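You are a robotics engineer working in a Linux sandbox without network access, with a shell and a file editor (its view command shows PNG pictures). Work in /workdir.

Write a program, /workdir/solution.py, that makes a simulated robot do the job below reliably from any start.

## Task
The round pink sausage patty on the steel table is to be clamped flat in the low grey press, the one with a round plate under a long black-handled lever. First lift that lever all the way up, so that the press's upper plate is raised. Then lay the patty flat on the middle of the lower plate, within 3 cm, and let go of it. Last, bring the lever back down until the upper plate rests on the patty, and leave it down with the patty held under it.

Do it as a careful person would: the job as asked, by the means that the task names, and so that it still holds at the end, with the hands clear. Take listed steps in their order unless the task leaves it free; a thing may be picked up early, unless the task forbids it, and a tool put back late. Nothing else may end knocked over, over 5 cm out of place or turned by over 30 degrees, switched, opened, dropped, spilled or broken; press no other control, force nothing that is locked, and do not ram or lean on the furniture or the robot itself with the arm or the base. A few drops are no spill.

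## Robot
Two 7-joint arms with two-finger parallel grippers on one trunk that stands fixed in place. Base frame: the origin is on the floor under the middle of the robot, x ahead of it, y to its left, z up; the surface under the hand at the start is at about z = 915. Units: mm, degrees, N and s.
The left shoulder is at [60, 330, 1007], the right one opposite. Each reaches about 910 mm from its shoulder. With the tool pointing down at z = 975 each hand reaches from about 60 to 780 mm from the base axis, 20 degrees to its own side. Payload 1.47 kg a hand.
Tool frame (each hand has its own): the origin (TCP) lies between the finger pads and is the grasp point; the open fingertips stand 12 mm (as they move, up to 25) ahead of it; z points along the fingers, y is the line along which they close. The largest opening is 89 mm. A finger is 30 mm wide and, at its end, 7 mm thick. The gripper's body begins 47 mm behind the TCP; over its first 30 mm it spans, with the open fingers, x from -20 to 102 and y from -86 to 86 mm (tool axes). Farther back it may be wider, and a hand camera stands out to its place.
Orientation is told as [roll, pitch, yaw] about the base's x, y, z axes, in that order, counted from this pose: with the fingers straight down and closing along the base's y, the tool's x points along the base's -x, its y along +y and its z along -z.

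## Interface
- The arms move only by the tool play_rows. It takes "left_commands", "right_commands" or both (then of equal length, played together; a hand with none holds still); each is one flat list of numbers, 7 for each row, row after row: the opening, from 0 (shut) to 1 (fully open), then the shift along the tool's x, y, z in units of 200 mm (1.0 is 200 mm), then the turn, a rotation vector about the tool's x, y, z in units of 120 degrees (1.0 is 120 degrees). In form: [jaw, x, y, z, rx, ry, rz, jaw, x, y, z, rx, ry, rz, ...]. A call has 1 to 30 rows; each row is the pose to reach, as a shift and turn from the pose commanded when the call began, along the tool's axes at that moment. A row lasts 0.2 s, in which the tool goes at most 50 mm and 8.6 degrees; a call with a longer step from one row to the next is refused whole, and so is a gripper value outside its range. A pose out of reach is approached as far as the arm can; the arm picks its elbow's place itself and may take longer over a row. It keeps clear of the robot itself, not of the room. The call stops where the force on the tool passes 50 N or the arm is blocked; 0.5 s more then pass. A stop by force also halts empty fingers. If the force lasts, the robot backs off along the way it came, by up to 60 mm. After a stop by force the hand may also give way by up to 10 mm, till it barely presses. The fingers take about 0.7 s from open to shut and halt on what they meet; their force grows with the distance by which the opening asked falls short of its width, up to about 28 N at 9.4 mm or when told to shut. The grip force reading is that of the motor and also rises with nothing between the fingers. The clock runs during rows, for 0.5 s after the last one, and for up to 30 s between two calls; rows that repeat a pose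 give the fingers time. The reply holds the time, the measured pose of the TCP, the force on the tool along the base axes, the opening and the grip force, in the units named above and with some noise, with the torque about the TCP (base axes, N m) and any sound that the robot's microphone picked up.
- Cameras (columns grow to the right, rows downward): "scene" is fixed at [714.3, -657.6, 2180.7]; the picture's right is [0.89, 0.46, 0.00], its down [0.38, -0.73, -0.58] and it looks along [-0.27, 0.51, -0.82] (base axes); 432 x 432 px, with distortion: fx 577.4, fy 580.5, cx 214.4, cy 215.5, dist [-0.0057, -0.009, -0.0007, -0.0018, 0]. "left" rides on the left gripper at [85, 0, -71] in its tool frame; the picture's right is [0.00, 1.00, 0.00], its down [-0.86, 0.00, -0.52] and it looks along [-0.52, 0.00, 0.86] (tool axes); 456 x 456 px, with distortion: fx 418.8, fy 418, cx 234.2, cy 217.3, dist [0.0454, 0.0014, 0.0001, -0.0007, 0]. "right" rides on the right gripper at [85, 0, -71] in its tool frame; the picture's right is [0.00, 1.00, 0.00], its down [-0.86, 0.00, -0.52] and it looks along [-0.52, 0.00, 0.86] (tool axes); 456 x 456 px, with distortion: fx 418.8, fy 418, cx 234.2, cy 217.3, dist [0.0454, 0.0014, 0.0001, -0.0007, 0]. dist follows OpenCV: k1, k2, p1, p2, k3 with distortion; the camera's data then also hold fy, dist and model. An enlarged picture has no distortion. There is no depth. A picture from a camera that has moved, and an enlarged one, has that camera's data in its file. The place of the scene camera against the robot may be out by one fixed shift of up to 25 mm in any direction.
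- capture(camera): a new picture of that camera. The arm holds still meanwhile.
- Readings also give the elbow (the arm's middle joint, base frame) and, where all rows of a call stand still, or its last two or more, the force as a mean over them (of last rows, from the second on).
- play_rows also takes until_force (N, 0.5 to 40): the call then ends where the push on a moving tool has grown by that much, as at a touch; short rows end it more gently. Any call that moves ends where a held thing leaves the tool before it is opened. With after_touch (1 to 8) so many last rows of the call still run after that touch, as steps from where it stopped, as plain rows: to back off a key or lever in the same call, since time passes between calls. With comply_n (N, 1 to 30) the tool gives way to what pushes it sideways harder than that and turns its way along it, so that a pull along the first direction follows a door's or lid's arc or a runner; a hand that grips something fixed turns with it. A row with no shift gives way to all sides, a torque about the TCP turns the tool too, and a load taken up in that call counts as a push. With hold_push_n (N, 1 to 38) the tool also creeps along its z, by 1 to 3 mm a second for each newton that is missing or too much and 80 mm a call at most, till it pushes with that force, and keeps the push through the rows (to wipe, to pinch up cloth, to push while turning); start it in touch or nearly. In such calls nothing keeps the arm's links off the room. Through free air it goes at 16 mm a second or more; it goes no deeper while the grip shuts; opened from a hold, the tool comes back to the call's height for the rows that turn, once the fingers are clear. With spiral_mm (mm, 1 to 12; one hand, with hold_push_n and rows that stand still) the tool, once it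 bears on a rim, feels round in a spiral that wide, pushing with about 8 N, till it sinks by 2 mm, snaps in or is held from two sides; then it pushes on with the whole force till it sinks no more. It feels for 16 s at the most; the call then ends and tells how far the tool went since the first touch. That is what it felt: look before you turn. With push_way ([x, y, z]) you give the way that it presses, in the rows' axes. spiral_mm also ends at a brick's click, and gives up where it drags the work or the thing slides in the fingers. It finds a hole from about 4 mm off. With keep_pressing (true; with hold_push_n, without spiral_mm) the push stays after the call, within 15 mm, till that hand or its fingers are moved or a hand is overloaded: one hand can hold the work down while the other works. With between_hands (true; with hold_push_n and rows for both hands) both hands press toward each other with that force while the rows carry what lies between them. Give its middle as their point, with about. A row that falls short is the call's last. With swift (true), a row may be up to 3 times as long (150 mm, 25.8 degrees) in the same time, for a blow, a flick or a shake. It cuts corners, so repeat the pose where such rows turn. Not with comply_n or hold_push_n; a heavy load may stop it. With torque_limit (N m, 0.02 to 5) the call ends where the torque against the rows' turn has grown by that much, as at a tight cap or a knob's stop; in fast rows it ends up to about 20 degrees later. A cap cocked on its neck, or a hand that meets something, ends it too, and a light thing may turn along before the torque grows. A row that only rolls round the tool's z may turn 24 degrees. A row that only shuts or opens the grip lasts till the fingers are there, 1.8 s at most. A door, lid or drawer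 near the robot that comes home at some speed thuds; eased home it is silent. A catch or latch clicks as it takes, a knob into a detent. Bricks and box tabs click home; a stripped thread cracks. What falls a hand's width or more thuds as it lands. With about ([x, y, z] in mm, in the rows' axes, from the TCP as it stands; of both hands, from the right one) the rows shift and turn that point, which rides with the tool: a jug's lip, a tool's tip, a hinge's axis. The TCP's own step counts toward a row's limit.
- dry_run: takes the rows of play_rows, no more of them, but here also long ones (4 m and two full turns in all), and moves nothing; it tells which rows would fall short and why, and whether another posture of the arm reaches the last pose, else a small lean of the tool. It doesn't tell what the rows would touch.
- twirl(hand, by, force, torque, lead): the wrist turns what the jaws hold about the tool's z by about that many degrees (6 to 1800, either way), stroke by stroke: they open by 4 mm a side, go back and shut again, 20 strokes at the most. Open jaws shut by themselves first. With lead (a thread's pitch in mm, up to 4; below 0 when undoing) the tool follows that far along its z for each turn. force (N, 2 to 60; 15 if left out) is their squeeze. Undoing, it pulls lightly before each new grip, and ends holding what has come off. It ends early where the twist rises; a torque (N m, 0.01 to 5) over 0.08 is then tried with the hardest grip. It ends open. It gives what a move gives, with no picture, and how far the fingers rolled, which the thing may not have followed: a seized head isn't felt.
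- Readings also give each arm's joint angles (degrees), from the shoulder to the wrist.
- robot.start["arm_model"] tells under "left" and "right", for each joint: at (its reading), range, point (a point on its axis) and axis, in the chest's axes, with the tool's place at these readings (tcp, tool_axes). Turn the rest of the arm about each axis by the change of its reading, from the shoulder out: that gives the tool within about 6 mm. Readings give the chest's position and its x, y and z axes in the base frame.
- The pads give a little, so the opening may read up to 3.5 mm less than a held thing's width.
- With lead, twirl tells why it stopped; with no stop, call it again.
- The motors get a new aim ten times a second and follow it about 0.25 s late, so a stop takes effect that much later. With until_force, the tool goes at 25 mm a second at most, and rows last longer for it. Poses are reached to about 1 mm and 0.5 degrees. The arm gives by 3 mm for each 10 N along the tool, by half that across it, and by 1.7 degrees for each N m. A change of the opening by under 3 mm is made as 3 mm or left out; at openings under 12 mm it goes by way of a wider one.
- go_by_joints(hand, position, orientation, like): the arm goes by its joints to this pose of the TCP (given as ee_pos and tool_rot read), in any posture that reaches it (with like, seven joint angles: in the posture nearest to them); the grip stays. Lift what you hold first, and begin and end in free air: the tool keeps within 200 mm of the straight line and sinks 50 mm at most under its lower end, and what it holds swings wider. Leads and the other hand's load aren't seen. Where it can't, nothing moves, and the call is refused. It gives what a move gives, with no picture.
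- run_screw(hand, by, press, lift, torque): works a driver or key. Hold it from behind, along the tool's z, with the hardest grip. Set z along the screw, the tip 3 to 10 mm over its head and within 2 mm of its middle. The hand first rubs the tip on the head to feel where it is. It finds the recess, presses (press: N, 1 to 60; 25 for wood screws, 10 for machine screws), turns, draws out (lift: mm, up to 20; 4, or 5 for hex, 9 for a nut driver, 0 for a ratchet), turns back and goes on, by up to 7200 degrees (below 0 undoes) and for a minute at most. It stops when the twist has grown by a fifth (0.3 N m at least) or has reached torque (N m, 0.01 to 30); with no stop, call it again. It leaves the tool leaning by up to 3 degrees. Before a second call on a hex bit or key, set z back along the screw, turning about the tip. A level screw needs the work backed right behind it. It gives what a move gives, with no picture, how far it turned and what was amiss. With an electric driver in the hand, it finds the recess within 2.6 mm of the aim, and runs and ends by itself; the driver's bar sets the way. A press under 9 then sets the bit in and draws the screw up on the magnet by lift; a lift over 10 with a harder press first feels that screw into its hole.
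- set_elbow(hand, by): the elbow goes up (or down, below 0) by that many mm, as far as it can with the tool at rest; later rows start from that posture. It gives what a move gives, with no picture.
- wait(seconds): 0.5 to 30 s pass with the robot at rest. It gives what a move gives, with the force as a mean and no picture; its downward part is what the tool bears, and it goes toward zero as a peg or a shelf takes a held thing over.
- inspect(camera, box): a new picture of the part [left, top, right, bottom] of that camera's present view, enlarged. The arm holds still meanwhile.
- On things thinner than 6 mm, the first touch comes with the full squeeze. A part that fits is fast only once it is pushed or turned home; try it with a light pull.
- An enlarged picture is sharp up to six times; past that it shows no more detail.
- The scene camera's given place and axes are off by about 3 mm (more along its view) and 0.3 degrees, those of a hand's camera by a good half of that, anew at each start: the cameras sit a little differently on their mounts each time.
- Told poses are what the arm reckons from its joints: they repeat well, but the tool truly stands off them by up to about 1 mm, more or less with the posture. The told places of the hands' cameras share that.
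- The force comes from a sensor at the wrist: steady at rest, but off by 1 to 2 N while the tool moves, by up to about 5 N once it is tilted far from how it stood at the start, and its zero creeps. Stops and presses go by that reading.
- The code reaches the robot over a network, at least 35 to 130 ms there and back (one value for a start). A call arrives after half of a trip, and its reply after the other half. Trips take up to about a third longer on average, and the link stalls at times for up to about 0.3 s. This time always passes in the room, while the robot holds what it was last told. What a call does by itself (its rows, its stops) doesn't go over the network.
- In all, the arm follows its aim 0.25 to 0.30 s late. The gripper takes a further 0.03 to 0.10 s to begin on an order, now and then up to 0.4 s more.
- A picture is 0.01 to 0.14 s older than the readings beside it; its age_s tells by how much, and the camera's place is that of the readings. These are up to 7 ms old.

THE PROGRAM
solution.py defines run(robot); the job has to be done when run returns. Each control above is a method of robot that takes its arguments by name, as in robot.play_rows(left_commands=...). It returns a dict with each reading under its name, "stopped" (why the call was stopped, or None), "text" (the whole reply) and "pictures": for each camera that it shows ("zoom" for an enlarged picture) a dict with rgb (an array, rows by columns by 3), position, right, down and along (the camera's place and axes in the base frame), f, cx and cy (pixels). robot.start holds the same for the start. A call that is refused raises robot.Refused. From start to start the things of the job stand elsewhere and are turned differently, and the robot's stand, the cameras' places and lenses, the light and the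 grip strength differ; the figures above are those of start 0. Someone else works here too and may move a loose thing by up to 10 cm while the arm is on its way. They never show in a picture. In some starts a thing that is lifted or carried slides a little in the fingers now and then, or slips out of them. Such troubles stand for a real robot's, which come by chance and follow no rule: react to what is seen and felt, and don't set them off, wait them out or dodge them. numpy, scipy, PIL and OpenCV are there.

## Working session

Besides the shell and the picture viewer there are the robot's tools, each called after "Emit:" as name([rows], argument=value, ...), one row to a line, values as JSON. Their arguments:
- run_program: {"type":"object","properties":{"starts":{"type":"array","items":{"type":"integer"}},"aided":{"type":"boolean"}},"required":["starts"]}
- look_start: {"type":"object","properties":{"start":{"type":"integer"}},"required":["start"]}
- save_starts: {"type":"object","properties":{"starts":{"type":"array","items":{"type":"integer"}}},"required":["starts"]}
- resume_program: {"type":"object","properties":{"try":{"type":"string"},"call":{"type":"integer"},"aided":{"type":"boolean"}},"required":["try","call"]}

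Start 0 reads:
time_s: 0.0
left_ee_pos: [434.0, 330.5, 1229.1]
left_tool_rot: [0.0, 0.1, 0.1]
left_force: [0.0, 0.0, 0.0]
left_ft_torque: [0.0, 0.0, 0.0]
left_opening: 88.9
left_grip_force: 0.0
left_joint angles: [106.3, -46.3, -49.8, 81.1, -42.0, 124.7, -140.0]
left_elbow: [151.0, 498.9, 1234.0]
right_ee_pos: [327.1, -330.2, 1229.4]
right_tool_rot: [0.1, 0.0, 0.0]
right_force: [0.0, 0.0, 0.0]
right_ft_torque: [0.0, 0.0, 0.0]
right_opening: 88.9
right_grip_force: 0.1
right_joint angles: [-61.6, -40.5, 28.9, 99.1, 20.5, 116.3, 150.5]
right_elbow: [8.0, -180.9, 1260.1]
chest position: [0.1, -0.0, 1007.1]
chest axes: [[1.0, 0.0, 0.0], [0.0, 1.0, 0.0], [0.0, 0.0, 1.0]]
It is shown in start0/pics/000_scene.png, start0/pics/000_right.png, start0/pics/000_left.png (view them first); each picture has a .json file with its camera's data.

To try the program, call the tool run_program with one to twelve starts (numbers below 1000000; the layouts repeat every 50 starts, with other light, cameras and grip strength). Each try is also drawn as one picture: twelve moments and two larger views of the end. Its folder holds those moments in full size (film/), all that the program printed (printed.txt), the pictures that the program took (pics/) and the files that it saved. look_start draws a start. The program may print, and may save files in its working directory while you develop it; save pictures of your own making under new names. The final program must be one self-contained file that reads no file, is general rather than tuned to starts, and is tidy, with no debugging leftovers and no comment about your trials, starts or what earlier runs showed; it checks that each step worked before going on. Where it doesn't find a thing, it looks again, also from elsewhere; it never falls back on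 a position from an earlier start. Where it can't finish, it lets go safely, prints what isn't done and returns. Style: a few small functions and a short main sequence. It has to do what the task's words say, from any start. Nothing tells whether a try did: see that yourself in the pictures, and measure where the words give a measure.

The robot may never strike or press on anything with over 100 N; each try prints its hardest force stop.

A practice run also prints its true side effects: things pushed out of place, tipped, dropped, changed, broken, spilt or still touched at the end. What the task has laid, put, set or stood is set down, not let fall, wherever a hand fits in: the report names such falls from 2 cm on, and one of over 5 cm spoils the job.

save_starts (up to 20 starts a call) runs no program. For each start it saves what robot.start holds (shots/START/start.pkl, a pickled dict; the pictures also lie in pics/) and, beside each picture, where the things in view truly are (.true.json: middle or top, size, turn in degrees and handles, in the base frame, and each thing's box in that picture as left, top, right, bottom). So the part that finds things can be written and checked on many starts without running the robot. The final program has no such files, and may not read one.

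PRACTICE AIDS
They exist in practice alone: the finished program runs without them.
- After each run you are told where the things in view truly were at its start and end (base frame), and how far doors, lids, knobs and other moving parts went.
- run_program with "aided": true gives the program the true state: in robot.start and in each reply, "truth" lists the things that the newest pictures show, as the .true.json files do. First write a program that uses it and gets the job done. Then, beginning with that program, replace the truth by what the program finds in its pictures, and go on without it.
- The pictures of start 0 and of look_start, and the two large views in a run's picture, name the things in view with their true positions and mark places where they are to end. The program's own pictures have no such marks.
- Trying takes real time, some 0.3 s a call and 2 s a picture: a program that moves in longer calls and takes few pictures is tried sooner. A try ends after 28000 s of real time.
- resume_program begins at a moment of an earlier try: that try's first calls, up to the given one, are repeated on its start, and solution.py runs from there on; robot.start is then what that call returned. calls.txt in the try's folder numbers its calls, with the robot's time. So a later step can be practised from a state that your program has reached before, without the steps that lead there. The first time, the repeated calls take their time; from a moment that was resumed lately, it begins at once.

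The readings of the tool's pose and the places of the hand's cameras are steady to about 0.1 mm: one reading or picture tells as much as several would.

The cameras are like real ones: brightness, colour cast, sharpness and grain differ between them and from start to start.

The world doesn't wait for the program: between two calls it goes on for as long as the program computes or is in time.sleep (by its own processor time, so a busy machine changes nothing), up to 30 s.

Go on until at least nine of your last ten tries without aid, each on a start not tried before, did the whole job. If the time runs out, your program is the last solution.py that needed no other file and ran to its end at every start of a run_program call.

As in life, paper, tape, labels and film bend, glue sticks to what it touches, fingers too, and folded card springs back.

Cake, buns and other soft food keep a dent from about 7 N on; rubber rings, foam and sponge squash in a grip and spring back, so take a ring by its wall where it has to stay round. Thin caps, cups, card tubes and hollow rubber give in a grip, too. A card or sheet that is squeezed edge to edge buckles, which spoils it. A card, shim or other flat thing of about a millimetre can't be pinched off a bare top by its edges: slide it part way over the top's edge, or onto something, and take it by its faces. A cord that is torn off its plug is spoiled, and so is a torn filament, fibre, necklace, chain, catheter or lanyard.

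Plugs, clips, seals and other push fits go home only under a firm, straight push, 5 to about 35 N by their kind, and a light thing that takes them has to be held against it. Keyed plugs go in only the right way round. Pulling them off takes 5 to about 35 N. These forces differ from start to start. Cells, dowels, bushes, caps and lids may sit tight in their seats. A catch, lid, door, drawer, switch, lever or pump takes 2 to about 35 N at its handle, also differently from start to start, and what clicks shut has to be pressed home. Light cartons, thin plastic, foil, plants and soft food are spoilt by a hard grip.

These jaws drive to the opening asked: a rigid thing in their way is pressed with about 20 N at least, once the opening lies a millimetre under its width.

```bash
cd /workdir; ls -laR . | head -50; for f in start0/pics/*.json; do echo $f; cat $f; echo; done; nproc; python3 -V
```

```text
.:
total 16
drwxr-xr-x  4 agent agent 4096 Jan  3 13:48 .
drwxr-xr-x 22 root  root  4096 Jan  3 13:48 ..
drwxr-xr-x  2 agent agent 4096 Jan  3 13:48 pics
drwxr-xr-x  3 agent agent 4096 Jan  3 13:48 start0

./pics:
total 8
drwxr-xr-x 2 agent agent 4096 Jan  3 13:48 .
drwxr-xr-x 4 agent agent 4096 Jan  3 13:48 ..

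./start0:
total 12
drwxr-xr-x 3 agent agent 4096 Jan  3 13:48 .
drwxr-xr-x 4 agent agent 4096 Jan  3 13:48 ..
drwxr-xr-x 2 agent agent 4096 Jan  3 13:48 pics

./start0/pics:
total 812
drwxr-xr-x 2 agent agent   4096 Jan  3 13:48 .
drwxr-xr-x 3 agent agent   4096 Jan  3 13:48 ..
-rw-r--r-- 1 agent agent    271 Jan  1  1970 000_left.json
-rw-r--r-- 1 agent agent 285904 Jan  1  1970 000_left.png
-rw-r--r-- 1 agent agent    271 Jan  1  1970 000_right.json
-rw-r--r-- 1 agent agent 234653 Jan  1  1970 000_right.png
-rw-r--r-- 1 agent agent    275 Jan  1  1970 000_scene.json
-rw-r--r-- 1 agent agent 285623 Jan  1  1970 000_scene.png
start0/pics/000_left.json
{"position": [347.8, 330.8, 1299.6], "right": [-0.0006, 1.0, 0.0002], "down": [0.8566, 0.0004, 0.5161], "along": [0.5161, 0.0005, -0.8566], "f": 418.8, "cx": 234.2, "cy": 217.3, "fy": 418.0, "dist": [0.0454, 0.0014, 0.0001, -0.0007, 0], "model": "radial", "age_s": 0.135}
start0/pics/000_right.json
{"position": [241.8, -329.8, 1302.3], "right": [0.0012, 1.0, 0.001], "down": [0.8563, -0.0016, 0.5165], "along": [0.5165, 0.0002, -0.8563], "f": 418.8, "cx": 234.2, "cy": 217.3, "fy": 418.0, "dist": [0.0454, 0.0014, 0.0001, -0.0007, 0], "model": "radial", "age_s": 0.109}
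start0/pics/000_scene.json
{"position": [714.3, -657.6, 2180.7], "right": [0.887, 0.4618, 0.0], "down": [0.3776, -0.7254, -0.5755], "along": [-0.2657, 0.5104, -0.8178], "f": 577.4, "cx": 214.4, "cy": 215.5, "fy": 580.5, "dist": [-0.0057, -0.009, -0.0007, -0.0018, 0], "model": "radial", "age_s": 0.122}
2
Python 3.13.15
```

View /workdir/start0/pics/000_scene.png

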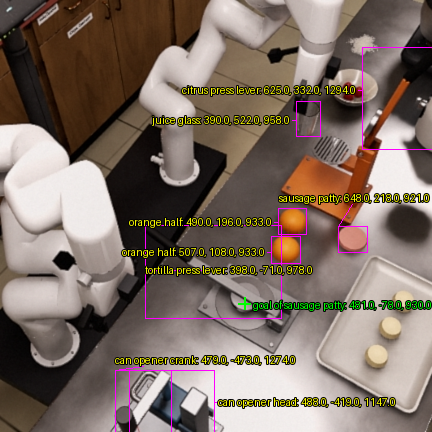

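View /workdir/start0/pics/000_right.png

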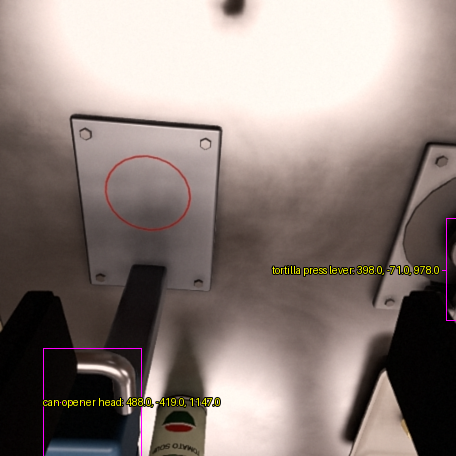

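View /workdir/start0/pics/000_left.png

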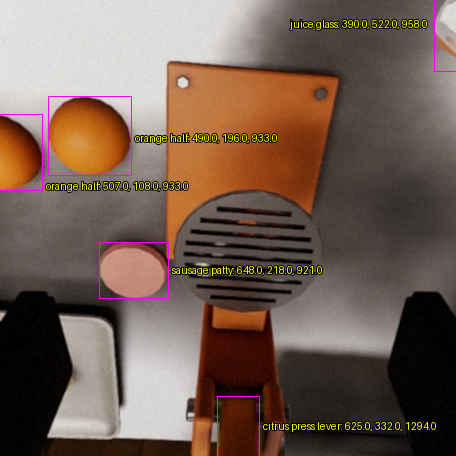

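Emit:
save_starts(starts=[0,1,2,3,4,5,6,7,8,9,10,11,12,13,14,15,16,17,18,19])

```text
shots/0: start.pkl, pics/000_scene.true.json, pics/000_right.true.json, pics/000_left.true.json
shots/1: start.pkl, pics/000_scene.true.json, pics/000_right.true.json, pics/000_left.true.json
shots/2: start.pkl, pics/000_scene.true.json, pics/000_right.true.json, pics/000_left.true.json
shots/3: start.pkl, pics/000_scene.true.json, pics/000_right.true.json, pics/000_left.true.json
shots/4: start.pkl, pics/000_scene.true.json, pics/000_right.true.json, pics/000_left.true.json
shots/5: start.pkl, pics/000_scene.true.json, pics/000_right.true.json, pics/000_left.true.json
shots/6: start.pkl, pics/000_scene.true.json, pics/000_right.true.json, pics/000_left.true.json
shots/7: start.pkl, pics/000_scene.true.json, pics/000_right.true.json, pics/000_left.true.json
shots/8: start.pkl, pics/000_scene.true.json, pics/000_right.true.json, pics/000_left.true.json
shots/9: start.pkl, pics/000_scene.true.json, pics/000_right.true.json, pics/000_left.true.json
shots/10: start.pkl, pics/000_scene.true.json, pics/000_right.true.json, pics/000_left.true.json
shots/11: start.pkl, pics/000_scene.true.json, pics/000_right.true.json, pics/000_left.true.json
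shots/12: start.pkl, pics/000_scene.true.json, pics/000_right.true.json, pics/000_left.true.json
shots/13: start.pkl, pics/000_scene.true.json, pics/000_right.true.json, pics/000_left.true.json
shots/14: start.pkl, pics/000_scene.true.json, pics/000_right.true.json, pics/000_left.true.json
shots/15: start.pkl, pics/000_scene.true.json, pics/000_right.true.json, pics/000_left.true.json
shots/16: start.pkl, pics/000_scene.true.json, pics/000_right.true.json, pics/000_left.true.json
shots/17: start.pkl, pics/000_scene.true.json, pics/000_right.true.json, pics/000_left.true.json
shots/18: start.pkl, pics/000_scene.true.json, pics/000_right.true.json, pics/000_left.true.json
shots/19: start.pkl, pics/000_scene.true.json, pics/000_right.true.json, pics/000_left.true.json
```

Emit:
save_starts(starts=[20,21,22,23,24,25,26,27,28,29,30,31,32,33,34,35,36,37,38,39])

```text
shots/20: start.pkl, pics/000_scene.true.json, pics/000_right.true.json, pics/000_left.true.json
shots/21: start.pkl, pics/000_scene.true.json, pics/000_right.true.json, pics/000_left.true.json
shots/22: start.pkl, pics/000_scene.true.json, pics/000_right.true.json, pics/000_left.true.json
shots/23: start.pkl, pics/000_scene.true.json, pics/000_right.true.json, pics/000_left.true.json
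shots/24: start.pkl, pics/000_scene.true.json, pics/000_right.true.json, pics/000_left.true.json
shots/25: start.pkl, pics/000_scene.true.json, pics/000_right.true.json, pics/000_left.true.json
shots/26: start.pkl, pics/000_scene.true.json, pics/000_right.true.json, pics/000_left.true.json
shots/27: start.pkl, pics/000_scene.true.json, pics/000_right.true.json, pics/000_left.true.json
shots/28: start.pkl, pics/000_scene.true.json, pics/000_right.true.json, pics/000_left.true.json
shots/29: start.pkl, pics/000_scene.true.json, pics/000_right.true.json, pics/000_left.true.json
shots/30: start.pkl, pics/000_scene.true.json, pics/000_right.true.json, pics/000_left.true.json
shots/31: start.pkl, pics/000_scene.true.json, pics/000_right.true.json, pics/000_left.true.json
start 32: the simulator could not run this start; take another
shots/33: start.pkl, pics/000_scene.true.json, pics/000_right.true.json, pics/000_left.true.json
shots/34: start.pkl, pics/000_scene.true.json, pics/000_right.true.json, pics/000_left.true.json
shots/35: start.pkl, pics/000_scene.true.json, pics/000_right.true.json, pics/000_left.true.json
shots/36: start.pkl, pics/000_scene.true.json, pics/000_right.true.json, pics/000_left.true.json
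shots/37: start.pkl, pics/000_scene.true.json, pics/000_right.true.json, pics/000_left.true.json
shots/38: start.pkl, pics/000_scene.true.json, pics/000_right.true.json, pics/000_left.true.json
shots/39: start.pkl, pics/000_scene.true.json, pics/000_right.true.json, pics/000_left.true.json
```

```bash
cd /workdir; ls -R shots/0; for f in shots/0/pics/*.true.json; do echo $f; cat $f; echo; done; python3 -c "
import pickle
s=pickle.load(open('shots/0/start.pkl','rb'))
for k,v in s.items():
    if k=='pictures':
        for c,p in v.items(): print(c,{a:(b if a!='rgb' else b.shape) for a,b in p.items()})
    else: print(k,repr(v))
"; pip list 2>/dev/null
```

```text
shots/0:
pics
start.pkl

shots/0/pics:
000_left.json
000_left.png
000_left.true.json
000_right.json
000_right.png
000_right.true.json
000_scene.json
000_scene.png
000_scene.true.json
shots/0/pics/000_left.true.json
{"time_s": 0.0, "things": [{"name": "tortilla press lever", "centre": [398.0, -71.0, 978.0], "handles": [[255.0, -59.0, 1007.0]], "moves": "turns", "axis": [-0.08, -1.0, 0.0], "pivot": [561.0, -84.0, 962.0], "now": 95.0, "shut_open": [0.0, 102.0]}, {"name": "sausage patty", "centre": [648.0, 218.0, 921.0], "size": [78.0, 78.0, 13.0], "yaw": 73.0, "tilt": 0, "foot_top_z": [915.0, 928.0], "box": [99, 242, 168, 298]}, {"name": "tortilla press plate", "top": [481.0, -78.0, 930.0], "size": [90.0, 90.0], "yaw": -95.0}, {"name": "can opener head", "centre": [488.0, -419.0, 1147.0], "handles": [[419.0, -414.0, 1150.0]], "moves": "slides", "axis": [0.0, 0.0, -1.0], "now": 0.0, "shut_open": [0.0, 85.0]}, {"name": "citrus press lever", "centre": [625.0, 332.0, 1294.0], "handles": [[667.0, 329.0, 1434.0]], "moves": "turns", "axis": [-0.08, -1.0, 0.0], "pivot": [595.0, 334.0, 1132.0], "now": -0.0, "shut_open": [0.0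, 110.0], "box": [217, 396, 259, 458]}, {"name": "can opener crank", "centre": [479.0, -473.0, 1274.0], "handles": [[476.0, -509.0, 1305.0]], "moves": "turns", "axis": [0.0, 0.0, -1.0], "pivot": [484.0, -419.0, 1215.0], "now": 0.0, "shut_open": [0.0, 360.0]}, {"name": "orange half", "centre": [490.0, 196.0, 933.0], "size": [74.0, 74.0, 37.0], "yaw": -95.0, "tilt": 0, "foot_top_z": [915.0, 952.0], "box": [48, 96, 131, 175]}, {"name": "juice glass", "centre": [390.0, 522.0, 958.0], "size": [64.0, 61.0, 85.0], "yaw": -95.0, "tilt": 0, "foot_top_z": [915.0, 1000.0], "box": [434, -17, 478, 71]}, {"name": "orange half", "centre": [507.0, 108.0, 933.0], "size": [74.0, 74.0, 37.0], "yaw": -95.0, "tilt": 0, "foot_top_z": [915.0, 952.0], "box": [-8, 114, 42, 190]}]}
shots/0/pics/000_right.true.json
{"time_s": 0.0, "things": [{"name": "tortilla press lever", "centre": [398.0, -71.0, 978.0], "handles": [[255.0, -59.0, 1007.0]], "moves": "turns", "axis": [-0.08, -1.0, 0.0], "pivot": [561.0, -84.0, 962.0], "now": 95.0, "shut_open": [0.0, 102.0], "box": [446, 218, 476, 320]}, {"name": "sausage patty", "centre": [648.0, 218.0, 921.0], "size": [78.0, 78.0, 13.0], "yaw": 73.0, "tilt": 0, "foot_top_z": [915.0, 928.0]}, {"name": "tortilla press plate", "top": [481.0, -78.0, 930.0], "size": [90.0, 90.0], "yaw": -95.0}, {"name": "can opener head", "centre": [488.0, -419.0, 1147.0], "handles": [[419.0, -414.0, 1150.0]], "moves": "slides", "axis": [0.0, 0.0, -1.0], "now": 0.0, "shut_open": [0.0, 85.0], "box": [43, 348, 141, 460]}, {"name": "citrus press lever", "centre": [625.0, 332.0, 1294.0], "handles": [[667.0, 329.0, 1434.0]], "moves": "turns", "axis": [-0.08, -1.0, 0.0], "pivot": [595.0, 334.0, 1132.0], "now": -0.0, "shut_open": [0.0, 110.0]}, {"name": "can opener crank", "centre": [479.0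, -473.0, 1274.0], "handles": [[476.0, -509.0, 1305.0]], "moves": "turns", "axis": [0.0, 0.0, -1.0], "pivot": [484.0, -419.0, 1215.0], "now": 0.0, "shut_open": [0.0, 360.0]}, {"name": "orange half", "centre": [490.0, 196.0, 933.0], "size": [74.0, 74.0, 37.0], "yaw": -95.0, "tilt": 0, "foot_top_z": [915.0, 952.0]}, {"name": "juice glass", "centre": [390.0, 522.0, 958.0], "size": [64.0, 61.0, 85.0], "yaw": -95.0, "tilt": 0, "foot_top_z": [915.0, 1000.0]}, {"name": "orange half", "centre": [507.0, 108.0, 933.0], "size": [74.0, 74.0, 37.0], "yaw": -95.0, "tilt": 0, "foot_top_z": [915.0, 952.0]}]}
shots/0/pics/000_scene.true.json
{"time_s": 0.0, "things": [{"name": "tortilla press lever", "centre": [398.0, -71.0, 978.0], "handles": [[255.0, -59.0, 1007.0]], "moves": "turns", "axis": [-0.08, -1.0, 0.0], "pivot": [561.0, -84.0, 962.0], "now": 95.0, "shut_open": [0.0, 102.0], "box": [145, 225, 281, 318]}, {"name": "sausage patty", "centre": [648.0, 218.0, 921.0], "size": [78.0, 78.0, 13.0], "yaw": 73.0, "tilt": 0, "foot_top_z": [915.0, 928.0], "box": [338, 226, 367, 252]}, {"name": "tortilla press plate", "top": [481.0, -78.0, 930.0], "size": [90.0, 90.0], "yaw": -95.0}, {"name": "can opener head", "centre": [488.0, -419.0, 1147.0], "handles": [[419.0, -414.0, 1150.0]], "moves": "slides", "axis": [0.0, 0.0, -1.0], "now": 0.0, "shut_open": [0.0, 85.0], "box": [129, 370, 214, 437]}, {"name": "citrus press lever", "centre": [625.0, 332.0, 1294.0], "handles": [[667.0, 329.0, 1434.0]], "moves": "turns", "axis": [-0.08, -1.0, 0.0], "pivot": [595.0, 334.0, 1132.0], "now": -0.0, "shut_open": [0.0, 110.0], "box": [362, 47, 434, 149]}, {"name": "can opener crank", "centre": [479.0, -473.0, 1274.0], "handles": [[476.0, -509.0, 1305.0]], "moves": "turns", "axis": [0.0, 0.0, -1.0], "pivot":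 [484.0, -419.0, 1215.0], "now": 0.0, "shut_open": [0.0, 360.0], "box": [115, 370, 171, 436]}, {"name": "orange half", "centre": [490.0, 196.0, 933.0], "size": [74.0, 74.0, 37.0], "yaw": -95.0, "tilt": 0, "foot_top_z": [915.0, 952.0], "box": [278, 208, 306, 234]}, {"name": "juice glass", "centre": [390.0, 522.0, 958.0], "size": [64.0, 61.0, 85.0], "yaw": -95.0, "tilt": 0, "foot_top_z": [915.0, 1000.0], "box": [296, 101, 320, 136]}, {"name": "orange half", "centre": [507.0, 108.0, 933.0], "size": [74.0, 74.0, 37.0], "yaw": -95.0, "tilt": 0, "foot_top_z": [915.0, 952.0], "box": [271, 236, 300, 263]}]}
stopped None
text 'time_s: 0.0\nleft_ee_pos: [434.0, 330.5, 1229.1]\nleft_tool_rot: [0.0, 0.1, 0.1]\nleft_force: [0.0, 0.0, 0.0]\nleft_ft_torque: [0.0, 0.0, 0.0]\nleft_opening: 88.9\nleft_grip_force: 0.0\nleft_joint angles: [106.3, -46.3, -49.8, 81.1, -42.0, 124.7, -140.0]\nleft_elbow: [151.0, 498.9, 1234.0]\nright_ee_pos: [327.1, -330.2, 1229.4]\nright_tool_rot: [0.1, 0.0, 0.0]\nright_force: [0.0, 0.0, 0.0]\nright_ft_torque: [0.0, 0.0, 0.0]\nright_opening: 88.9\nright_grip_force: 0.1\nright_joint angles: [-61.6, -40.5, 28.9, 99.1, 20.5, 116.3, 150.5]\nright_elbow: [8.0, -180.9, 1260.1]\nchest position: [0.1, -0.0, 1007.1]\nchest axes: [[1.0, 0.0, 0.0], [0.0, 1.0, 0.0], [0.0, 0.0, 1.0]]'
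time_s 0.0
left_ee_pos [434.0, 330.5, 1229.1]
left_tool_rot [0.0, 0.1, 0.1]
left_force [0.0, 0.0, 0.0]
left_ft_torque [0.0, 0.0, 0.0]
left_opening 88.9
left_grip_force 0.0
left_joint angles [106.3, -46.3, -49.8, 81.1, -42.0, 124.7, -140.0]
left_elbow [151.0, 498.9, 1234.0]
right_ee_pos [327.1, -330.2, 1229.4]
right_tool_rot [0.1, 0.0, 0.0]
right_force [0.0, 0.0, 0.0]
right_ft_torque [0.0, 0.0, 0.0]
right_opening 88.9
right_grip_force 0.1
right_joint angles [-61.6, -40.5, 28.9, 99.1, 20.5, 116.3, 150.5]
right_elbow [8.0, -180.9, 1260.1]
chest position [0.1, -0.0, 1007.1]
chest axes [[1.0, 0.0, 0.0], [0.0, 1.0, 0.0], [0.0, 0.0, 1.0]]
scene {'position': array([ 714.3, -657.6, 2180.7]), 'right': array([0.887 , 0.4618, 0.    ]), 'down': array([ 0.3776, -0.7254, -0.5755]), 'along': array([-0.2657,  0.5104, -0.8178]), 'f': 577.4, 'cx': 214.4, 'cy': 215.5, 'fy': 580.5, 'dist': array([-0.0057, -0.009 , -0.0007, -0.0018,  0.    ]), 'model': 'radial', 'age_s': 0.122, 'rgb': (432, 432, 3)}
right {'position': array([ 241.8, -329.8, 1302.3]), 'right': array([0.0012, 1.    , 0.001 ]), 'down': array([ 0.8563, -0.0016,  0.5165]), 'along': array([ 5.165e-01,  2.000e-04, -8.563e-01]), 'f': 418.8, 'cx': 234.2, 'cy': 217.3, 'fy': 418.0, 'dist': array([ 0.0454,  0.0014,  0.0001, -0.0007,  0.    ]), 'model': 'radial', 'age_s': 0.109, 'rgb': (456, 456, 3)}
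left {'position': array([ 347.8,  330.8, 1299.6]), 'right': array([-6.e-04,  1.e+00,  2.e-04]), 'down': array([8.566e-01, 4.000e-04, 5.161e-01]), 'along': array([ 5.161e-01,  5.000e-04, -8.566e-01]), 'f': 418.8, 'cx': 234.2, 'cy': 217.3, 'fy': 418.0, 'dist': array([ 0.0454,  0.0014,  0.0001, -0.0007,  0.    ]), 'model': 'radial', 'age_s': 0.135, 'rgb': (456, 456, 3)}
arm_model {'left': {'at': [106.31, -46.26, -49.77, 81.11, -42.03, 124.65, -139.98], 'range': [[-175.0, 175.0], [-116.0, 118.0], [-175.0, 175.0], [-3.0, 181.0], [-175.0, 175.0], [-95.0, 178.0], [-175.0, 175.0]], 'point': [[60.0, 330.0, 0.0], [60.0, 330.0, 0.0], [119.4, 533.2, 202.6], [151.3, 499.4, 227.1], [375.8, 379.4, 468.9], [375.8, 379.4, 468.9], [434.0, 330.6, 371.9]], 'axis': [[0.0, 0.0, -1.0], [0.9598, -0.2808, 0.0], [-0.2029, -0.6934, -0.6914], [0.7681, 0.3253, -0.5516], [-0.6314, 0.528, -0.5679], [0.6418, 0.7668, -0.0006], [0.0011, -0.0001, 1.0]], 'slides': [False, False, False, False, False, False, False], 'tcp': [433.9, 330.6, 222.1], 'tool_axes': [[-1.0, -0.0016, 0.0011], [-0.0016, 1.0, 0.0001], [-0.0011, 0.0001, -1.0]]}, 'right': {'at': [-61.64, -40.55, 28.88, 99.08, 20.52, 116.3, 150.5], 'range': [[-175.0, 175.0], [-116.0, 118.0], [-175.0, 175.0], [-3.0, 181.0], [-175.0, 175.0], [-95.0, 178.0], [-175.0, 175.0]], 'point': [[60.0, -330.0, 0.0], [60.0, -330.0, 0.0], [-30.5, -162.4, 222.6], [8.4, -181.1, 252.5], [261.2, -293.0, 469.1], [261.2, -293.0, 469.1], [327.3, -330.4, 372.0]], 'axis': [[0.0, 0.0, 1.0], [0.88, 0.475, 0.0], [-0.3088, 0.5721, 0.7599], [0.5963, 0.7389, -0.3139], [0.7805, -0.442, 0.4422], [0.4925, 0.8703, 0.0006], [-0.0005, 0.0009, -1.0]], 'slides': [False, False, False, False, False, False, False], 'tcp': [327.2, -330.2, 222.2], 'tool_axes': [[-1.0, 0.0001, 0.0005], [0.0001, 1.0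, 0.0009], [-0.0005, 0.0009, -1.0]]}}
```

Emit:
save_starts(starts=[40,41,42,43,44,45,46,47,48,49])

```text
shots/40: start.pkl, pics/000_scene.true.json, pics/000_right.true.json, pics/000_left.true.json
shots/41: start.pkl, pics/000_scene.true.json, pics/000_right.true.json, pics/000_left.true.json
shots/42: start.pkl, pics/000_scene.true.json, pics/000_right.true.json, pics/000_left.true.json
shots/43: start.pkl, pics/000_scene.true.json, pics/000_right.true.json, pics/000_left.true.json
shots/44: start.pkl, pics/000_scene.true.json, pics/000_right.true.json, pics/000_left.true.json
shots/45: start.pkl, pics/000_scene.true.json, pics/000_right.true.json, pics/000_left.true.json
shots/46: start.pkl, pics/000_scene.true.json, pics/000_right.true.json, pics/000_left.true.json
shots/47: start.pkl, pics/000_scene.true.json, pics/000_right.true.json, pics/000_left.true.json
shots/48: start.pkl, pics/000_scene.true.json, pics/000_right.true.json, pics/000_left.true.json
shots/49: start.pkl, pics/000_scene.true.json, pics/000_right.true.json, pics/000_left.true.json
```

```bash
cd /workdir; cat > tab.py <<'E'
import json,glob,pickle,numpy as np,os
for i in range(50):
    f=f'shots/{i}/pics/000_scene.true.json'
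    if not os.path.exists(f): continue
    T=json.load(open(f))['things']
    s=pickle.load(open(f'shots/{i}/start.pkl','rb'))
    d={}
    for t in T: d.setdefault(t['name'],t)
    L=d.get('tortilla press lever'); P=d.get('sausage patty'); G=d.get('tortilla press plate')
    print(i,'piv',L['pivot'],'h',L['handles'][0],'now',L['now'],L['shut_open'],'pl',G['top'],G['size'],G['yaw'],'pat',P['centre'],P['size'], 'L',s['left_ee_pos'],'R',s['right_ee_pos'])
print()
for i in range(50):
    f=f'shots/{i}/pics/000_scene.true.json'
    if not os.path.exists(f): continue
    T=json.load(open(f))['things']
    s=pickle.load(open(f'shots/{i}/start.pkl','rb'))
    print(i,s['pictures']['scene']['position'],[(t['name'],[int(x) for x in t.get('centre',[])]) for t in T if 'tortilla' not in t['name'] and 'patty' not in t['name']])
E
python3 tab.py
```

```text
0 piv [561.0, -84.0, 962.0] h [255.0, -59.0, 1007.0] now 95.0 [0.0, 102.0] pl [481.0, -78.0, 930.0] [90.0, 90.0] -95.0 pat [648.0, 218.0, 921.0] [78.0, 78.0, 13.0] L [434.0, 330.5, 1229.1] R [327.1, -330.2, 1229.4]
1 piv [607.0, -85.0, 962.0] h [300.0, -78.0, 1007.0] now 95.0 [0.0, 102.0] pl [527.0, -84.0, 930.0] [90.0, 90.0] -91.0 pat [602.0, 131.0, 921.0] [78.0, 78.0, 13.0] L [327.2, 329.9, 1229.3] R [273.5, -166.8, 1373.9]
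2 piv [645.0, -13.0, 962.0] h [338.0, -18.0, 1007.0] now 95.0 [0.0, 102.0] pl [565.0, -14.0, 930.0] [90.0, 90.0] -89.0 pat [631.0, 275.0, 921.0] [78.0, 78.0, 13.0] L [326.9, 330.2, 1229.6] R [327.3, -330.5, 1229.3]
3 piv [599.0, -5.0, 962.0] h [293.0, -34.0, 1007.0] now 95.0 [0.0, 102.0] pl [519.0, -12.0, 930.0] [90.0, 90.0] -84.0 pat [403.0, 116.0, 921.0] [78.0, 78.0, 13.0] L [434.5, 329.6, 1229.2] R [327.0, -330.3, 1229.3]
4 piv [638.0, -102.0, 962.0] h [330.0, -104.0, 1007.0] now 95.0 [0.0, 102.0] pl [558.0, -103.0, 930.0] [90.0, 90.0] -90.0 pat [627.0, 159.0, 921.0] [78.0, 78.0, 13.0] L [327.1, 330.5, 1230.0] R [276.5, -161.2, 1374.2]
5 piv [604.0, -123.0, 962.0] h [298.0, -89.0, 1007.0] now 95.0 [0.0, 102.0] pl [524.0, -114.0, 930.0] [90.0, 90.0] -96.0 pat [665.0, -14.0, 921.0] [78.0, 78.0, 13.0] L [327.0, 329.7, 1229.4] R [259.3, -188.0, 1373.9]
6 piv [612.0, -19.0, 962.0] h [305.0, -36.0, 1007.0] now 95.0 [0.0, 102.0] pl [532.0, -24.0, 930.0] [90.0, 90.0] -87.0 pat [546.0, 101.0, 921.0] [78.0, 78.0, 13.0] L [433.5, 330.7, 1229.8] R [326.7, -330.0, 1228.8]
7 piv [606.0, 65.0, 962.0] h [913.0, 52.0, 1007.0] now 95.0 [0.0, 102.0] pl [686.0, 62.0, 930.0] [90.0, 90.0] 88.0 pat [507.0, -333.0, 921.0] [78.0, 78.0, 13.0] L [422.2, 237.5, 1229.4] R [326.9, -330.4, 1229.5]
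8 piv [648.0, -74.0, 962.0] h [341.0, -79.0, 1007.0] now 95.0 [0.0, 102.0] pl [568.0, -75.0, 930.0] [90.0, 90.0] -89.0 pat [575.0, 173.0, 921.0] [78.0, 78.0, 13.0] L [433.7, 330.0, 1229.4] R [284.3, -146.7, 1373.0]
9 piv [640.0, -159.0, 962.0] h [334.0, -137.0, 1007.0] now 95.0 [0.0, 102.0] pl [561.0, -153.0, 930.0] [90.0, 90.0] -94.0 pat [644.0, 94.0, 921.0] [78.0, 78.0, 13.0] L [327.2, 329.5, 1230.0] R [258.8, -188.8, 1373.7]
10 piv [595.0, -113.0, 962.0] h [289.0, -83.0, 1007.0] now 95.0 [0.0, 102.0] pl [515.0, -105.0, 930.0] [90.0, 90.0] -96.0 pat [592.0, 141.0, 921.0] [78.0, 78.0, 13.0] L [327.0, 329.7, 1229.0] R [327.1, -329.8, 1230.0]
11 piv [605.0, -10.0, 962.0] h [298.0, -16.0, 1007.0] now 95.0 [0.0, 102.0] pl [525.0, -12.0, 930.0] [90.0, 90.0] -89.0 pat [591.0, 245.0, 921.0] [78.0, 78.0, 13.0] L [326.6, 330.2, 1229.7] R [327.0, -330.1, 1229.5]
12 piv [572.0, -90.0, 962.0] h [265.0, -101.0, 1007.0] now 95.0 [0.0, 102.0] pl [492.0, -93.0, 930.0] [90.0, 90.0] -88.0 pat [596.0, 217.0, 921.0] [78.0, 78.0, 13.0] L [433.9, 330.1, 1229.6] R [326.9, -330.2, 1229.7]
13 piv [569.0, -45.0, 962.0] h [263.0, -72.0, 1007.0] now 95.0 [0.0, 102.0] pl [489.0, -52.0, 930.0] [90.0, 90.0] -85.0 pat [576.0, 89.0, 921.0] [78.0, 78.0, 13.0] L [433.6, 330.0, 1229.6] R [272.2, -168.2, 1374.5]
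14 piv [629.0, -102.0, 962.0] h [323.0, -87.0, 1007.0] now 95.0 [0.0, 102.0] pl [550.0, -98.0, 930.0] [90.0, 90.0] -93.0 pat [567.0, 191.0, 921.0] [78.0, 78.0, 13.0] L [327.4, 329.4, 1229.7] R [283.8, -148.7, 1372.7]
15 piv [579.0, -74.0, 962.0] h [272.0, -80.0, 1007.0] now 95.0 [0.0, 102.0] pl [499.0, -76.0, 930.0] [90.0, 90.0] -89.0 pat [381.0, 225.0, 921.0] [78.0, 78.0, 13.0] L [433.7, 330.0, 1229.4] R [326.6, -330.8, 1229.0]
16 piv [596.0, 12.0, 962.0] h [290.0, -16.0, 1007.0] now 95.0 [0.0, 102.0] pl [517.0, 5.0, 930.0] [90.0, 90.0] -85.0 pat [557.0, 256.0, 921.0] [78.0, 78.0, 13.0] L [433.7, 330.1, 1229.7] R [327.2, -329.8, 1229.3]
17 piv [659.0, -89.0, 962.0] h [352.0, -111.0, 1007.0] now 95.0 [0.0, 102.0] pl [579.0, -95.0, 930.0] [90.0, 90.0] -86.0 pat [583.0, 83.0, 921.0] [78.0, 78.0, 13.0] L [327.1, 329.9, 1230.2] R [284.0, -147.6, 1372.6]Traceback (most recent call last):
  File "/workdir/tab.py", line 10, in <module>
    print(i,'piv',L['pivot'],'h',L['handles'][0],'now',L['now'],L['shut_open'],'pl',G['top'],G['size'],G['yaw'],'pat',P['centre'],P['size'], 'L',s['left_ee_pos'],'R',s['right_ee_pos'])
                                                                                    ~^^^^^^^
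TypeError: 'NoneType' object is not subscriptable
```

```bash
cd /workdir; cat > tab.py <<'E'
import json,glob,pickle,numpy as np,os
for i in range(50):
    f=f'shots/{i}/pics/000_scene.true.json'
    if not os.path.exists(f): continue
    d={}
    for c in ['scene','left','right']:
        T=json.load(open(f.replace('scene',c)))['things']
        for t in T: d.setdefault(t['name'],t)
    s=pickle.load(open(f'shots/{i}/start.pkl','rb'))
    L=d.get('tortilla press lever'); P=d.get('sausage patty'); G=d.get('tortilla press plate')
    I=lambda v:[int(round(x)) for x in v]
    print(i,'piv',L and I(L['pivot']),L and L['now'],G and G['yaw'],'pat',P and I(P['centre']), 'L',I(s['left_ee_pos']),'R',I(s['right_ee_pos']),'cam',I(s['pictures']['scene']['position']),'CP',[I(d[k]['pivot'][:2]) for k in ['citrus press lever','can opener crank'] if k in d])
E
python3 tab.py
cat > mont.py <<'E'
import sys,numpy as np
from PIL import Image,ImageDraw
def mont(files,out,cols=4,size=432,labels=None):
    rows=(len(files)+cols-1)//cols
    M=Image.new('RGB',(cols*size,rows*size))
    for k,f in enumerate(files):
        im=(Image.open(f) if isinstance(f,str) else Image.fromarray(f)).convert('RGB').resize((size,size),Image.LANCZOS)
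        ImageDraw.Draw(im).text((3,3),labels[k] if labels else (f[-30:] if isinstance(f,str) else str(k)),fill=(0,255,0))
        M.paste(im,((k%cols)*size,(k//cols)*size))
    M.save(out)
if __name__=='__main__':
    mont(sys.argv[4:],sys.argv[1],int(sys.argv[2]),int(sys.argv[3]))
E
python3 mont.py pics/m1.png 4 432 $(for i in 0 1 2 3 4 5 6 7 8 9 10 11; do echo shots/$i/pics/000_scene.png; done)
```

```text
0 piv [561, -84, 962] 95.0 -95.0 pat [648, 218, 921] L [434, 330, 1229] R [327, -330, 1229] cam [714, -658, 2181] CP [[595, 334], [484, -419]]
1 piv [607, -85, 962] 95.0 -91.0 pat [602, 131, 921] L [327, 330, 1229] R [274, -167, 1374] cam [850, -402, 1650] CP [[617, 334], [549, -424]]
2 piv [645, -13, 962] 95.0 -89.0 pat [631, 275, 921] L [327, 330, 1230] R [327, -330, 1229] cam [996, -393, 1714] CP [[638, 407], [601, -353]]
3 piv [599, -5, 962] 95.0 -84.0 pat [403, 116, 921] L [434, 330, 1229] R [327, -330, 1229] cam [927, 70, 1704] CP [[558, 413]]
4 piv [638, -102, 962] 95.0 -90.0 pat [627, 159, 921] L [327, 330, 1230] R [276, -161, 1374] cam [793, -387, 1757] CP [[636, 318]]
5 piv [604, -123, 962] 95.0 -96.0 pat [665, -14, 921] L [327, 330, 1229] R [259, -188, 1374] cam [873, -306, 1793] CP [[650, 294], [517, -455]]
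6 piv [612, -19, 962] 95.0 -87.0 pat [546, 101, 921] L [434, 331, 1230] R [327, -330, 1229] cam [52, 479, 1731] CP [[589, 400], [580, -362]]
7 piv [606, 65, 962] 95.0 88.0 pat [507, -333, 921] L [422, 238, 1229] R [327, -330, 1230] cam [619, -563, 1879] CP [[588, -354], [671, 403]]
8 piv [648, -74, 962] 95.0 -89.0 pat [575, 173, 921] L [434, 330, 1229] R [284, -147, 1373] cam [1000, -275, 1630] CP [[642, 346]]
9 piv [640, -159, 962] 95.0 -94.0 pat [644, 94, 921] L [327, 330, 1230] R [259, -189, 1374] cam [985, 22, 1814] CP [[670, 260]]
10 piv [595, -113, 962] 95.0 -96.0 pat [592, 141, 921] L [327, 330, 1229] R [327, -330, 1230] cam [752, 386, 1802] CP [[636, 305], [512, -447]]
11 piv [605, -10, 962] 95.0 -89.0 pat [591, 245, 921] L [327, 330, 1230] R [327, -330, 1230] cam [814, 254, 1883] CP [[596, 410], [562, -351]]
12 piv [572, -90, 962] 95.0 -88.0 pat [596, 217, 921] L [434, 330, 1230] R [327, -330, 1230] cam [954, 416, 1639] CP [[558, 330], [534, -432]]
13 piv [569, -45, 962] 95.0 -85.0 pat [576, 89, 921] L [434, 330, 1230] R [272, -168, 1374] cam [653, 438, 1870] CP [[533, 373], [549, -388]]
14 piv [629, -102, 962] 95.0 -93.0 pat [567, 191, 921] L [327, 329, 1230] R [284, -149, 1373] cam [773, 410, 1858] CP [[650, 318]]
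15 piv [579, -74, 962] 95.0 -89.0 pat [381, 225, 921] L [434, 330, 1229] R [327, -331, 1229] cam [644, -471, 1776] CP [[571, 346]]
16 piv [596, 12, 962] 95.0 -85.0 pat [557, 256, 921] L [434, 330, 1230] R [327, -330, 1229] cam [790, -424, 1801] CP [[558, 430], [577, -331]]
17 piv [659, -89, 962] 95.0 -86.0 pat [583, 83, 921] L [327, 330, 1230] R [284, -148, 1373] cam [1025, 466, 1618] CP [[628, 330]]
18 piv [618, -75, 962] 95.0 None pat [642, 118, 921] L [327, 330, 1230] R [283, -150, 1373] cam [1023, 105, 1737] CP [[568, 342]]
19 piv [634, -105, 962] 95.0 None pat [643, 153, 921] L [327, 329, 1229] R [278, -159, 1374] cam [1325, -43, 1912] CP [[664, 314]]
20 piv [571, -131, 962] 95.0 -94.0 pat [545, 111, 921] L [327, 330, 1229] R [279, -158, 1374] cam [883, 21, 1835] CP [[600, 288]]
21 piv [627, -145, 962] 95.0 -86.0 pat [597, 32, 921] L [327, 330, 1230] R [238, -213, 1374] cam [951, -44, 1816] CP [[599, 274]]
22 piv [625, -112, 962] 95.0 -91.0 pat [347, -83, 921] L [327, 329, 1229] R [245, -206, 1374] cam [641, -602, 1611] CP [[632, 308]]
23 piv [587, 214, 962] 95.0 94.0 pat [507, -190, 921] L [263, 185, 1374] R [327, -330, 1229] cam [1213, -28, 1773] CP [[614, -205]]
24 piv [611, -137, 962] 95.0 -96.0 pat [631, 106, 921] L [327, 330, 1230] R [253, -197, 1374] cam [947, 192, 1784] CP [[657, 280]]
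25 piv [661, -126, 962] 95.0 -89.0 pat [698, 152, 921] L [327, 330, 1230] R [268, -175, 1374] cam [899, 330, 1852] CP [[655, 294]]
26 piv [590, -52, 962] 95.0 -88.0 pat [566, 170, 921] L [327, 330, 1229] R [274, -166, 1374] cam [1155, 639, 1811] CP [[575, 367], [553, -394]]
27 piv [616, -69, 962] 95.0 -88.0 pat [658, 108, 921] L [434, 330, 1230] R [284, -148, 1373] cam [1168, 443, 2034] CP [[600, 351], [578, -411]]
28 piv [632, -54, 962] 95.0 -87.0 pat [640, 120, 921] L [434, 329, 1230] R [327, -330, 1230] cam [955, 242, 1766] CP [[608, 365]]
29 piv [606, -87, 962] 95.0 -90.0 pat [614, 75, 921] L [433, 330, 1230] R [277, -161, 1375] cam [556, -445, 1799] CP [[603, 333]]
30 piv [572, 210, 962] 95.0 96.0 pat [436, -147, 921] L [272, 170, 1374] R [327, -330, 1230] cam [1241, -87, 1724] CP [[617, -208]]
31 piv [586, -127, 962] 95.0 None pat [575, 22, 921] L [327, 330, 1230] R [266, -176, 1374] cam [1034, -129, 1634] CP [[631, 290]]
33 piv [612, -37, 962] 95.0 -85.0 pat [586, 187, 921] L [434, 330, 1230] R [327, -330, 1230] cam [687, -527, 1760] CP [[575, 381]]
34 piv [613, 28, 962] 95.0 -88.0 pat [667, 166, 921] L [282, 152, 1374] R [327, -330, 1230] cam [792, -452, 1877] CP [[573, -314]]
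35 piv [650, -111, 962] 95.0 -90.0 pat [677, 154, 921] L [434, 330, 1230] R [327, -330, 1229] cam [999, -258, 1750] CP [[651, 309]]
36 piv [596, -126, 962] 95.0 -96.0 pat [478, 41, 921] L [327, 330, 1229] R [248, -203, 1373] cam [815, 397, 1790] CP [[642, 292], [510, -459]]
37 piv [571, -42, 962] 95.0 None pat [358, 114, 921] L [327, 330, 1230] R [434, -330, 1230] cam [995, -44, 1587] CP [[534, 376], [551, -385]]
38 piv [601, -161, 962] 95.0 -96.0 pat [677, 94, 921] L [327, 330, 1229] R [256, -193, 1374] cam [789, -728, 2013] CP [[645, 257], [516, -494]]
39 piv [630, -160, 962] 95.0 -87.0 pat [495, 112, 921] L [327, 330, 1230] R [244, -208, 1374] cam [1084, 280, 1633] CP [[609, 260]]
40 piv [625, -100, 962] 95.0 -90.0 pat [644, 202, 921] L [327, 330, 1229] R [327, -330, 1229] cam [971, 298, 1754] CP [[625, 320], [574, -440]]
41 piv [596, -130, 962] 95.0 -91.0 pat [685, 220, 921] L [327, 330, 1229] R [281, -155, 1374] cam [985, 128, 1830] CP [[606, 290]]
42 piv [636, -107, 962] 95.0 -93.0 pat [623, 69, 921] L [327, 331, 1230] R [257, -191, 1373] cam [1067, 337, 1586] CP [[655, 313]]
43 piv [625, -150, 962] 95.0 -96.0 pat [700, -10, 921] L [327, 331, 1230] R [267, -177, 1373] cam [369, -553, 1798] CP [[670, 268]]
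44 piv [599, -61, 962] 95.0 -90.0 pat [542, 238, 921] L [434, 330, 1230] R [327, -330, 1229] cam [914, -387, 1693] CP [[598, 359], [550, -401]]
45 piv [629, -84, 962] 95.0 -92.0 pat [562, 223, 921] L [434, 330, 1230] R [327, -331, 1230] cam [971, -210, 1748] CP [[646, 336], [565, -422]]
46 piv [624, -62, 962] 95.0 -87.0 pat [664, 109, 921] L [434, 330, 1230] R [327, -330, 1229] cam [702, -526, 1786] CP [[604, 358]]
47 piv [618, -46, 962] 95.0 -87.0 pat [643, 198, 921] L [327, 330, 1230] R [278, -159, 1374] cam [897, 494, 1723] CP [[596, 373], [586, -388]]
48 piv [556, -140, 962] 95.0 -96.0 pat [555, 122, 921] L [327, 330, 1229] R [248, -202, 1374] cam [541, 489, 1870] CP [[602, 278], [469, -472]]
49 piv [568, -104, 962] 95.0 -90.0 pat [350, -42, 921] L [328, 331, 1229] R [244, -208, 1374] cam [872, -146, 1774] CP [[571, 316]]
```

View /workdir/pics/m1.png

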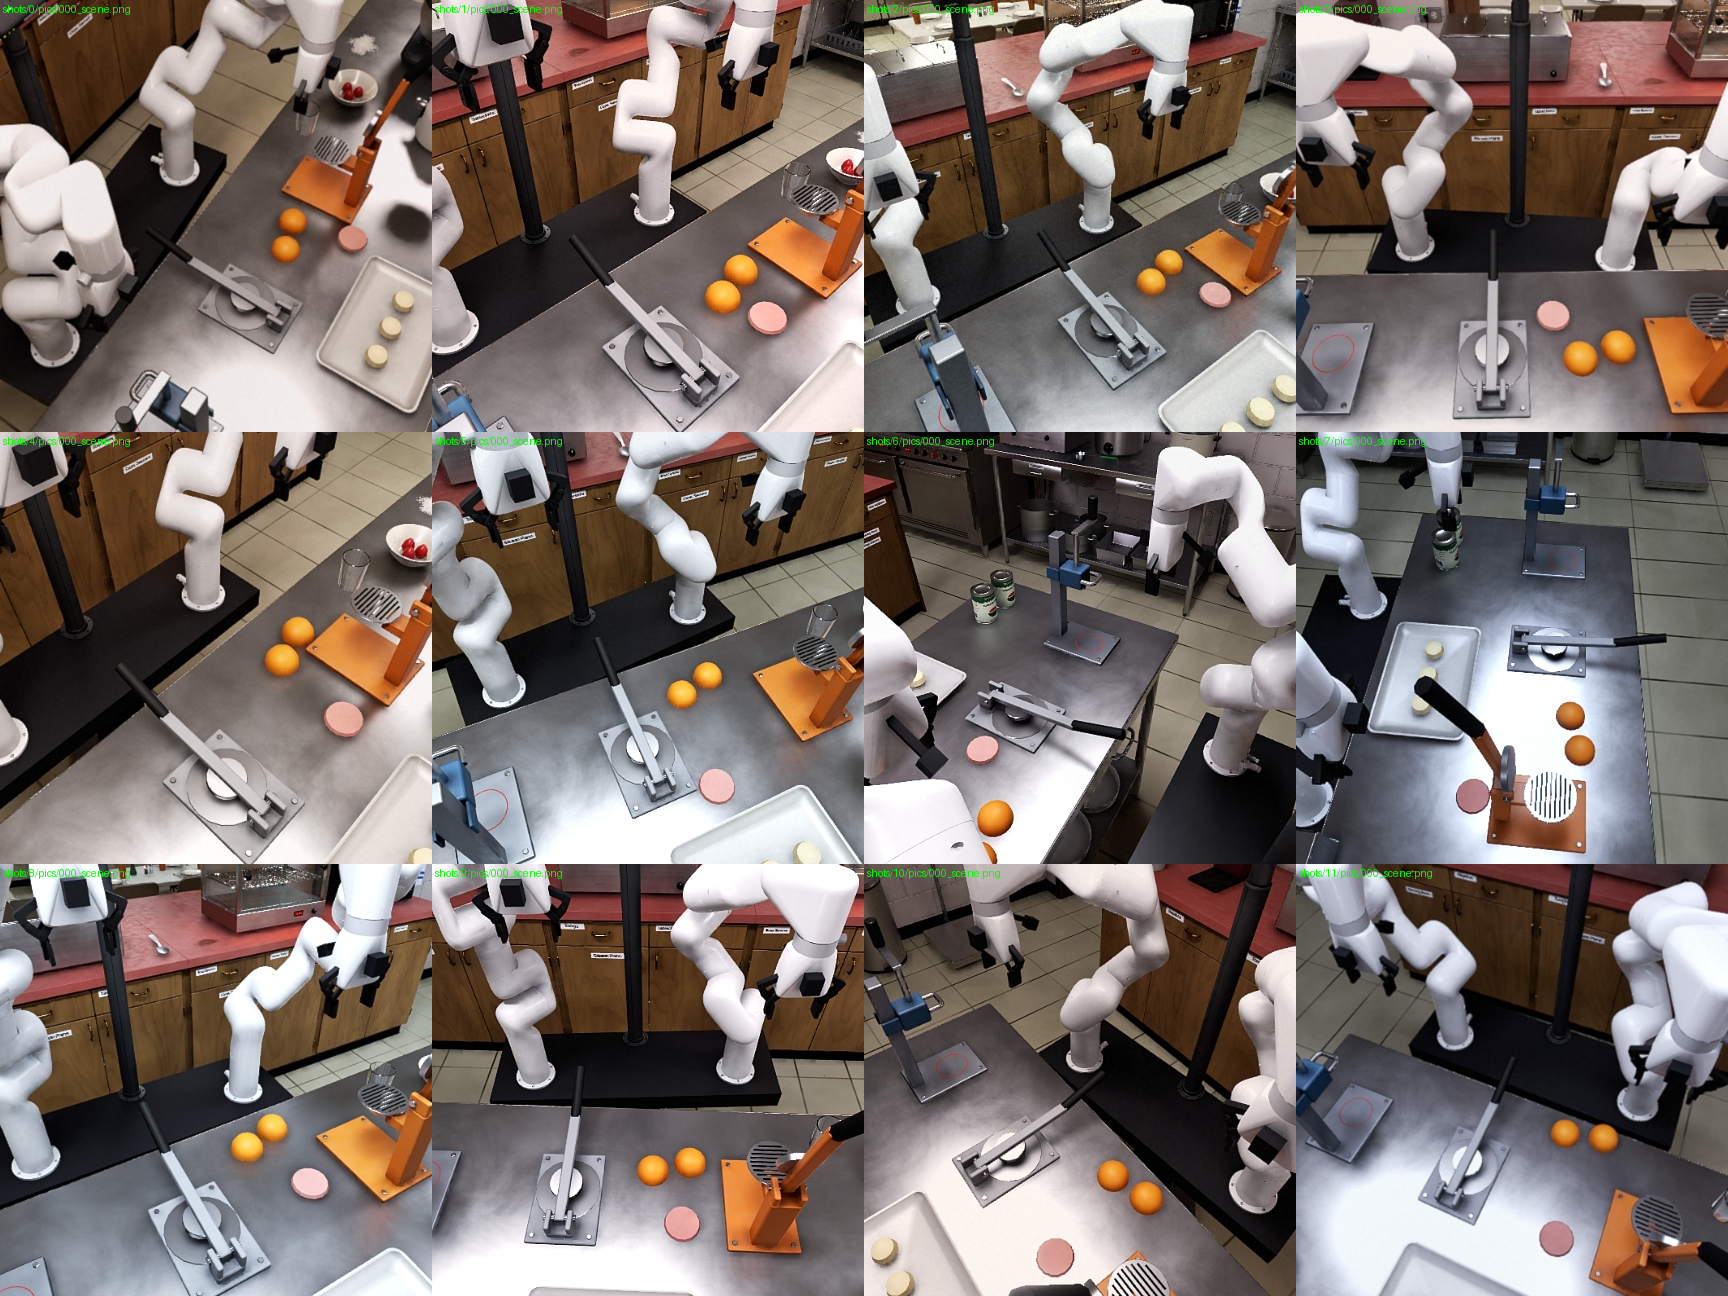

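```bash
cd /workdir; python3 mont.py pics/m2.png 4 432 $(for i in 23 30 34 22 49 37 43 41 15 19 31 36; do echo shots/$i/pics/000_scene.png; done)
```

```text
(no output)
```

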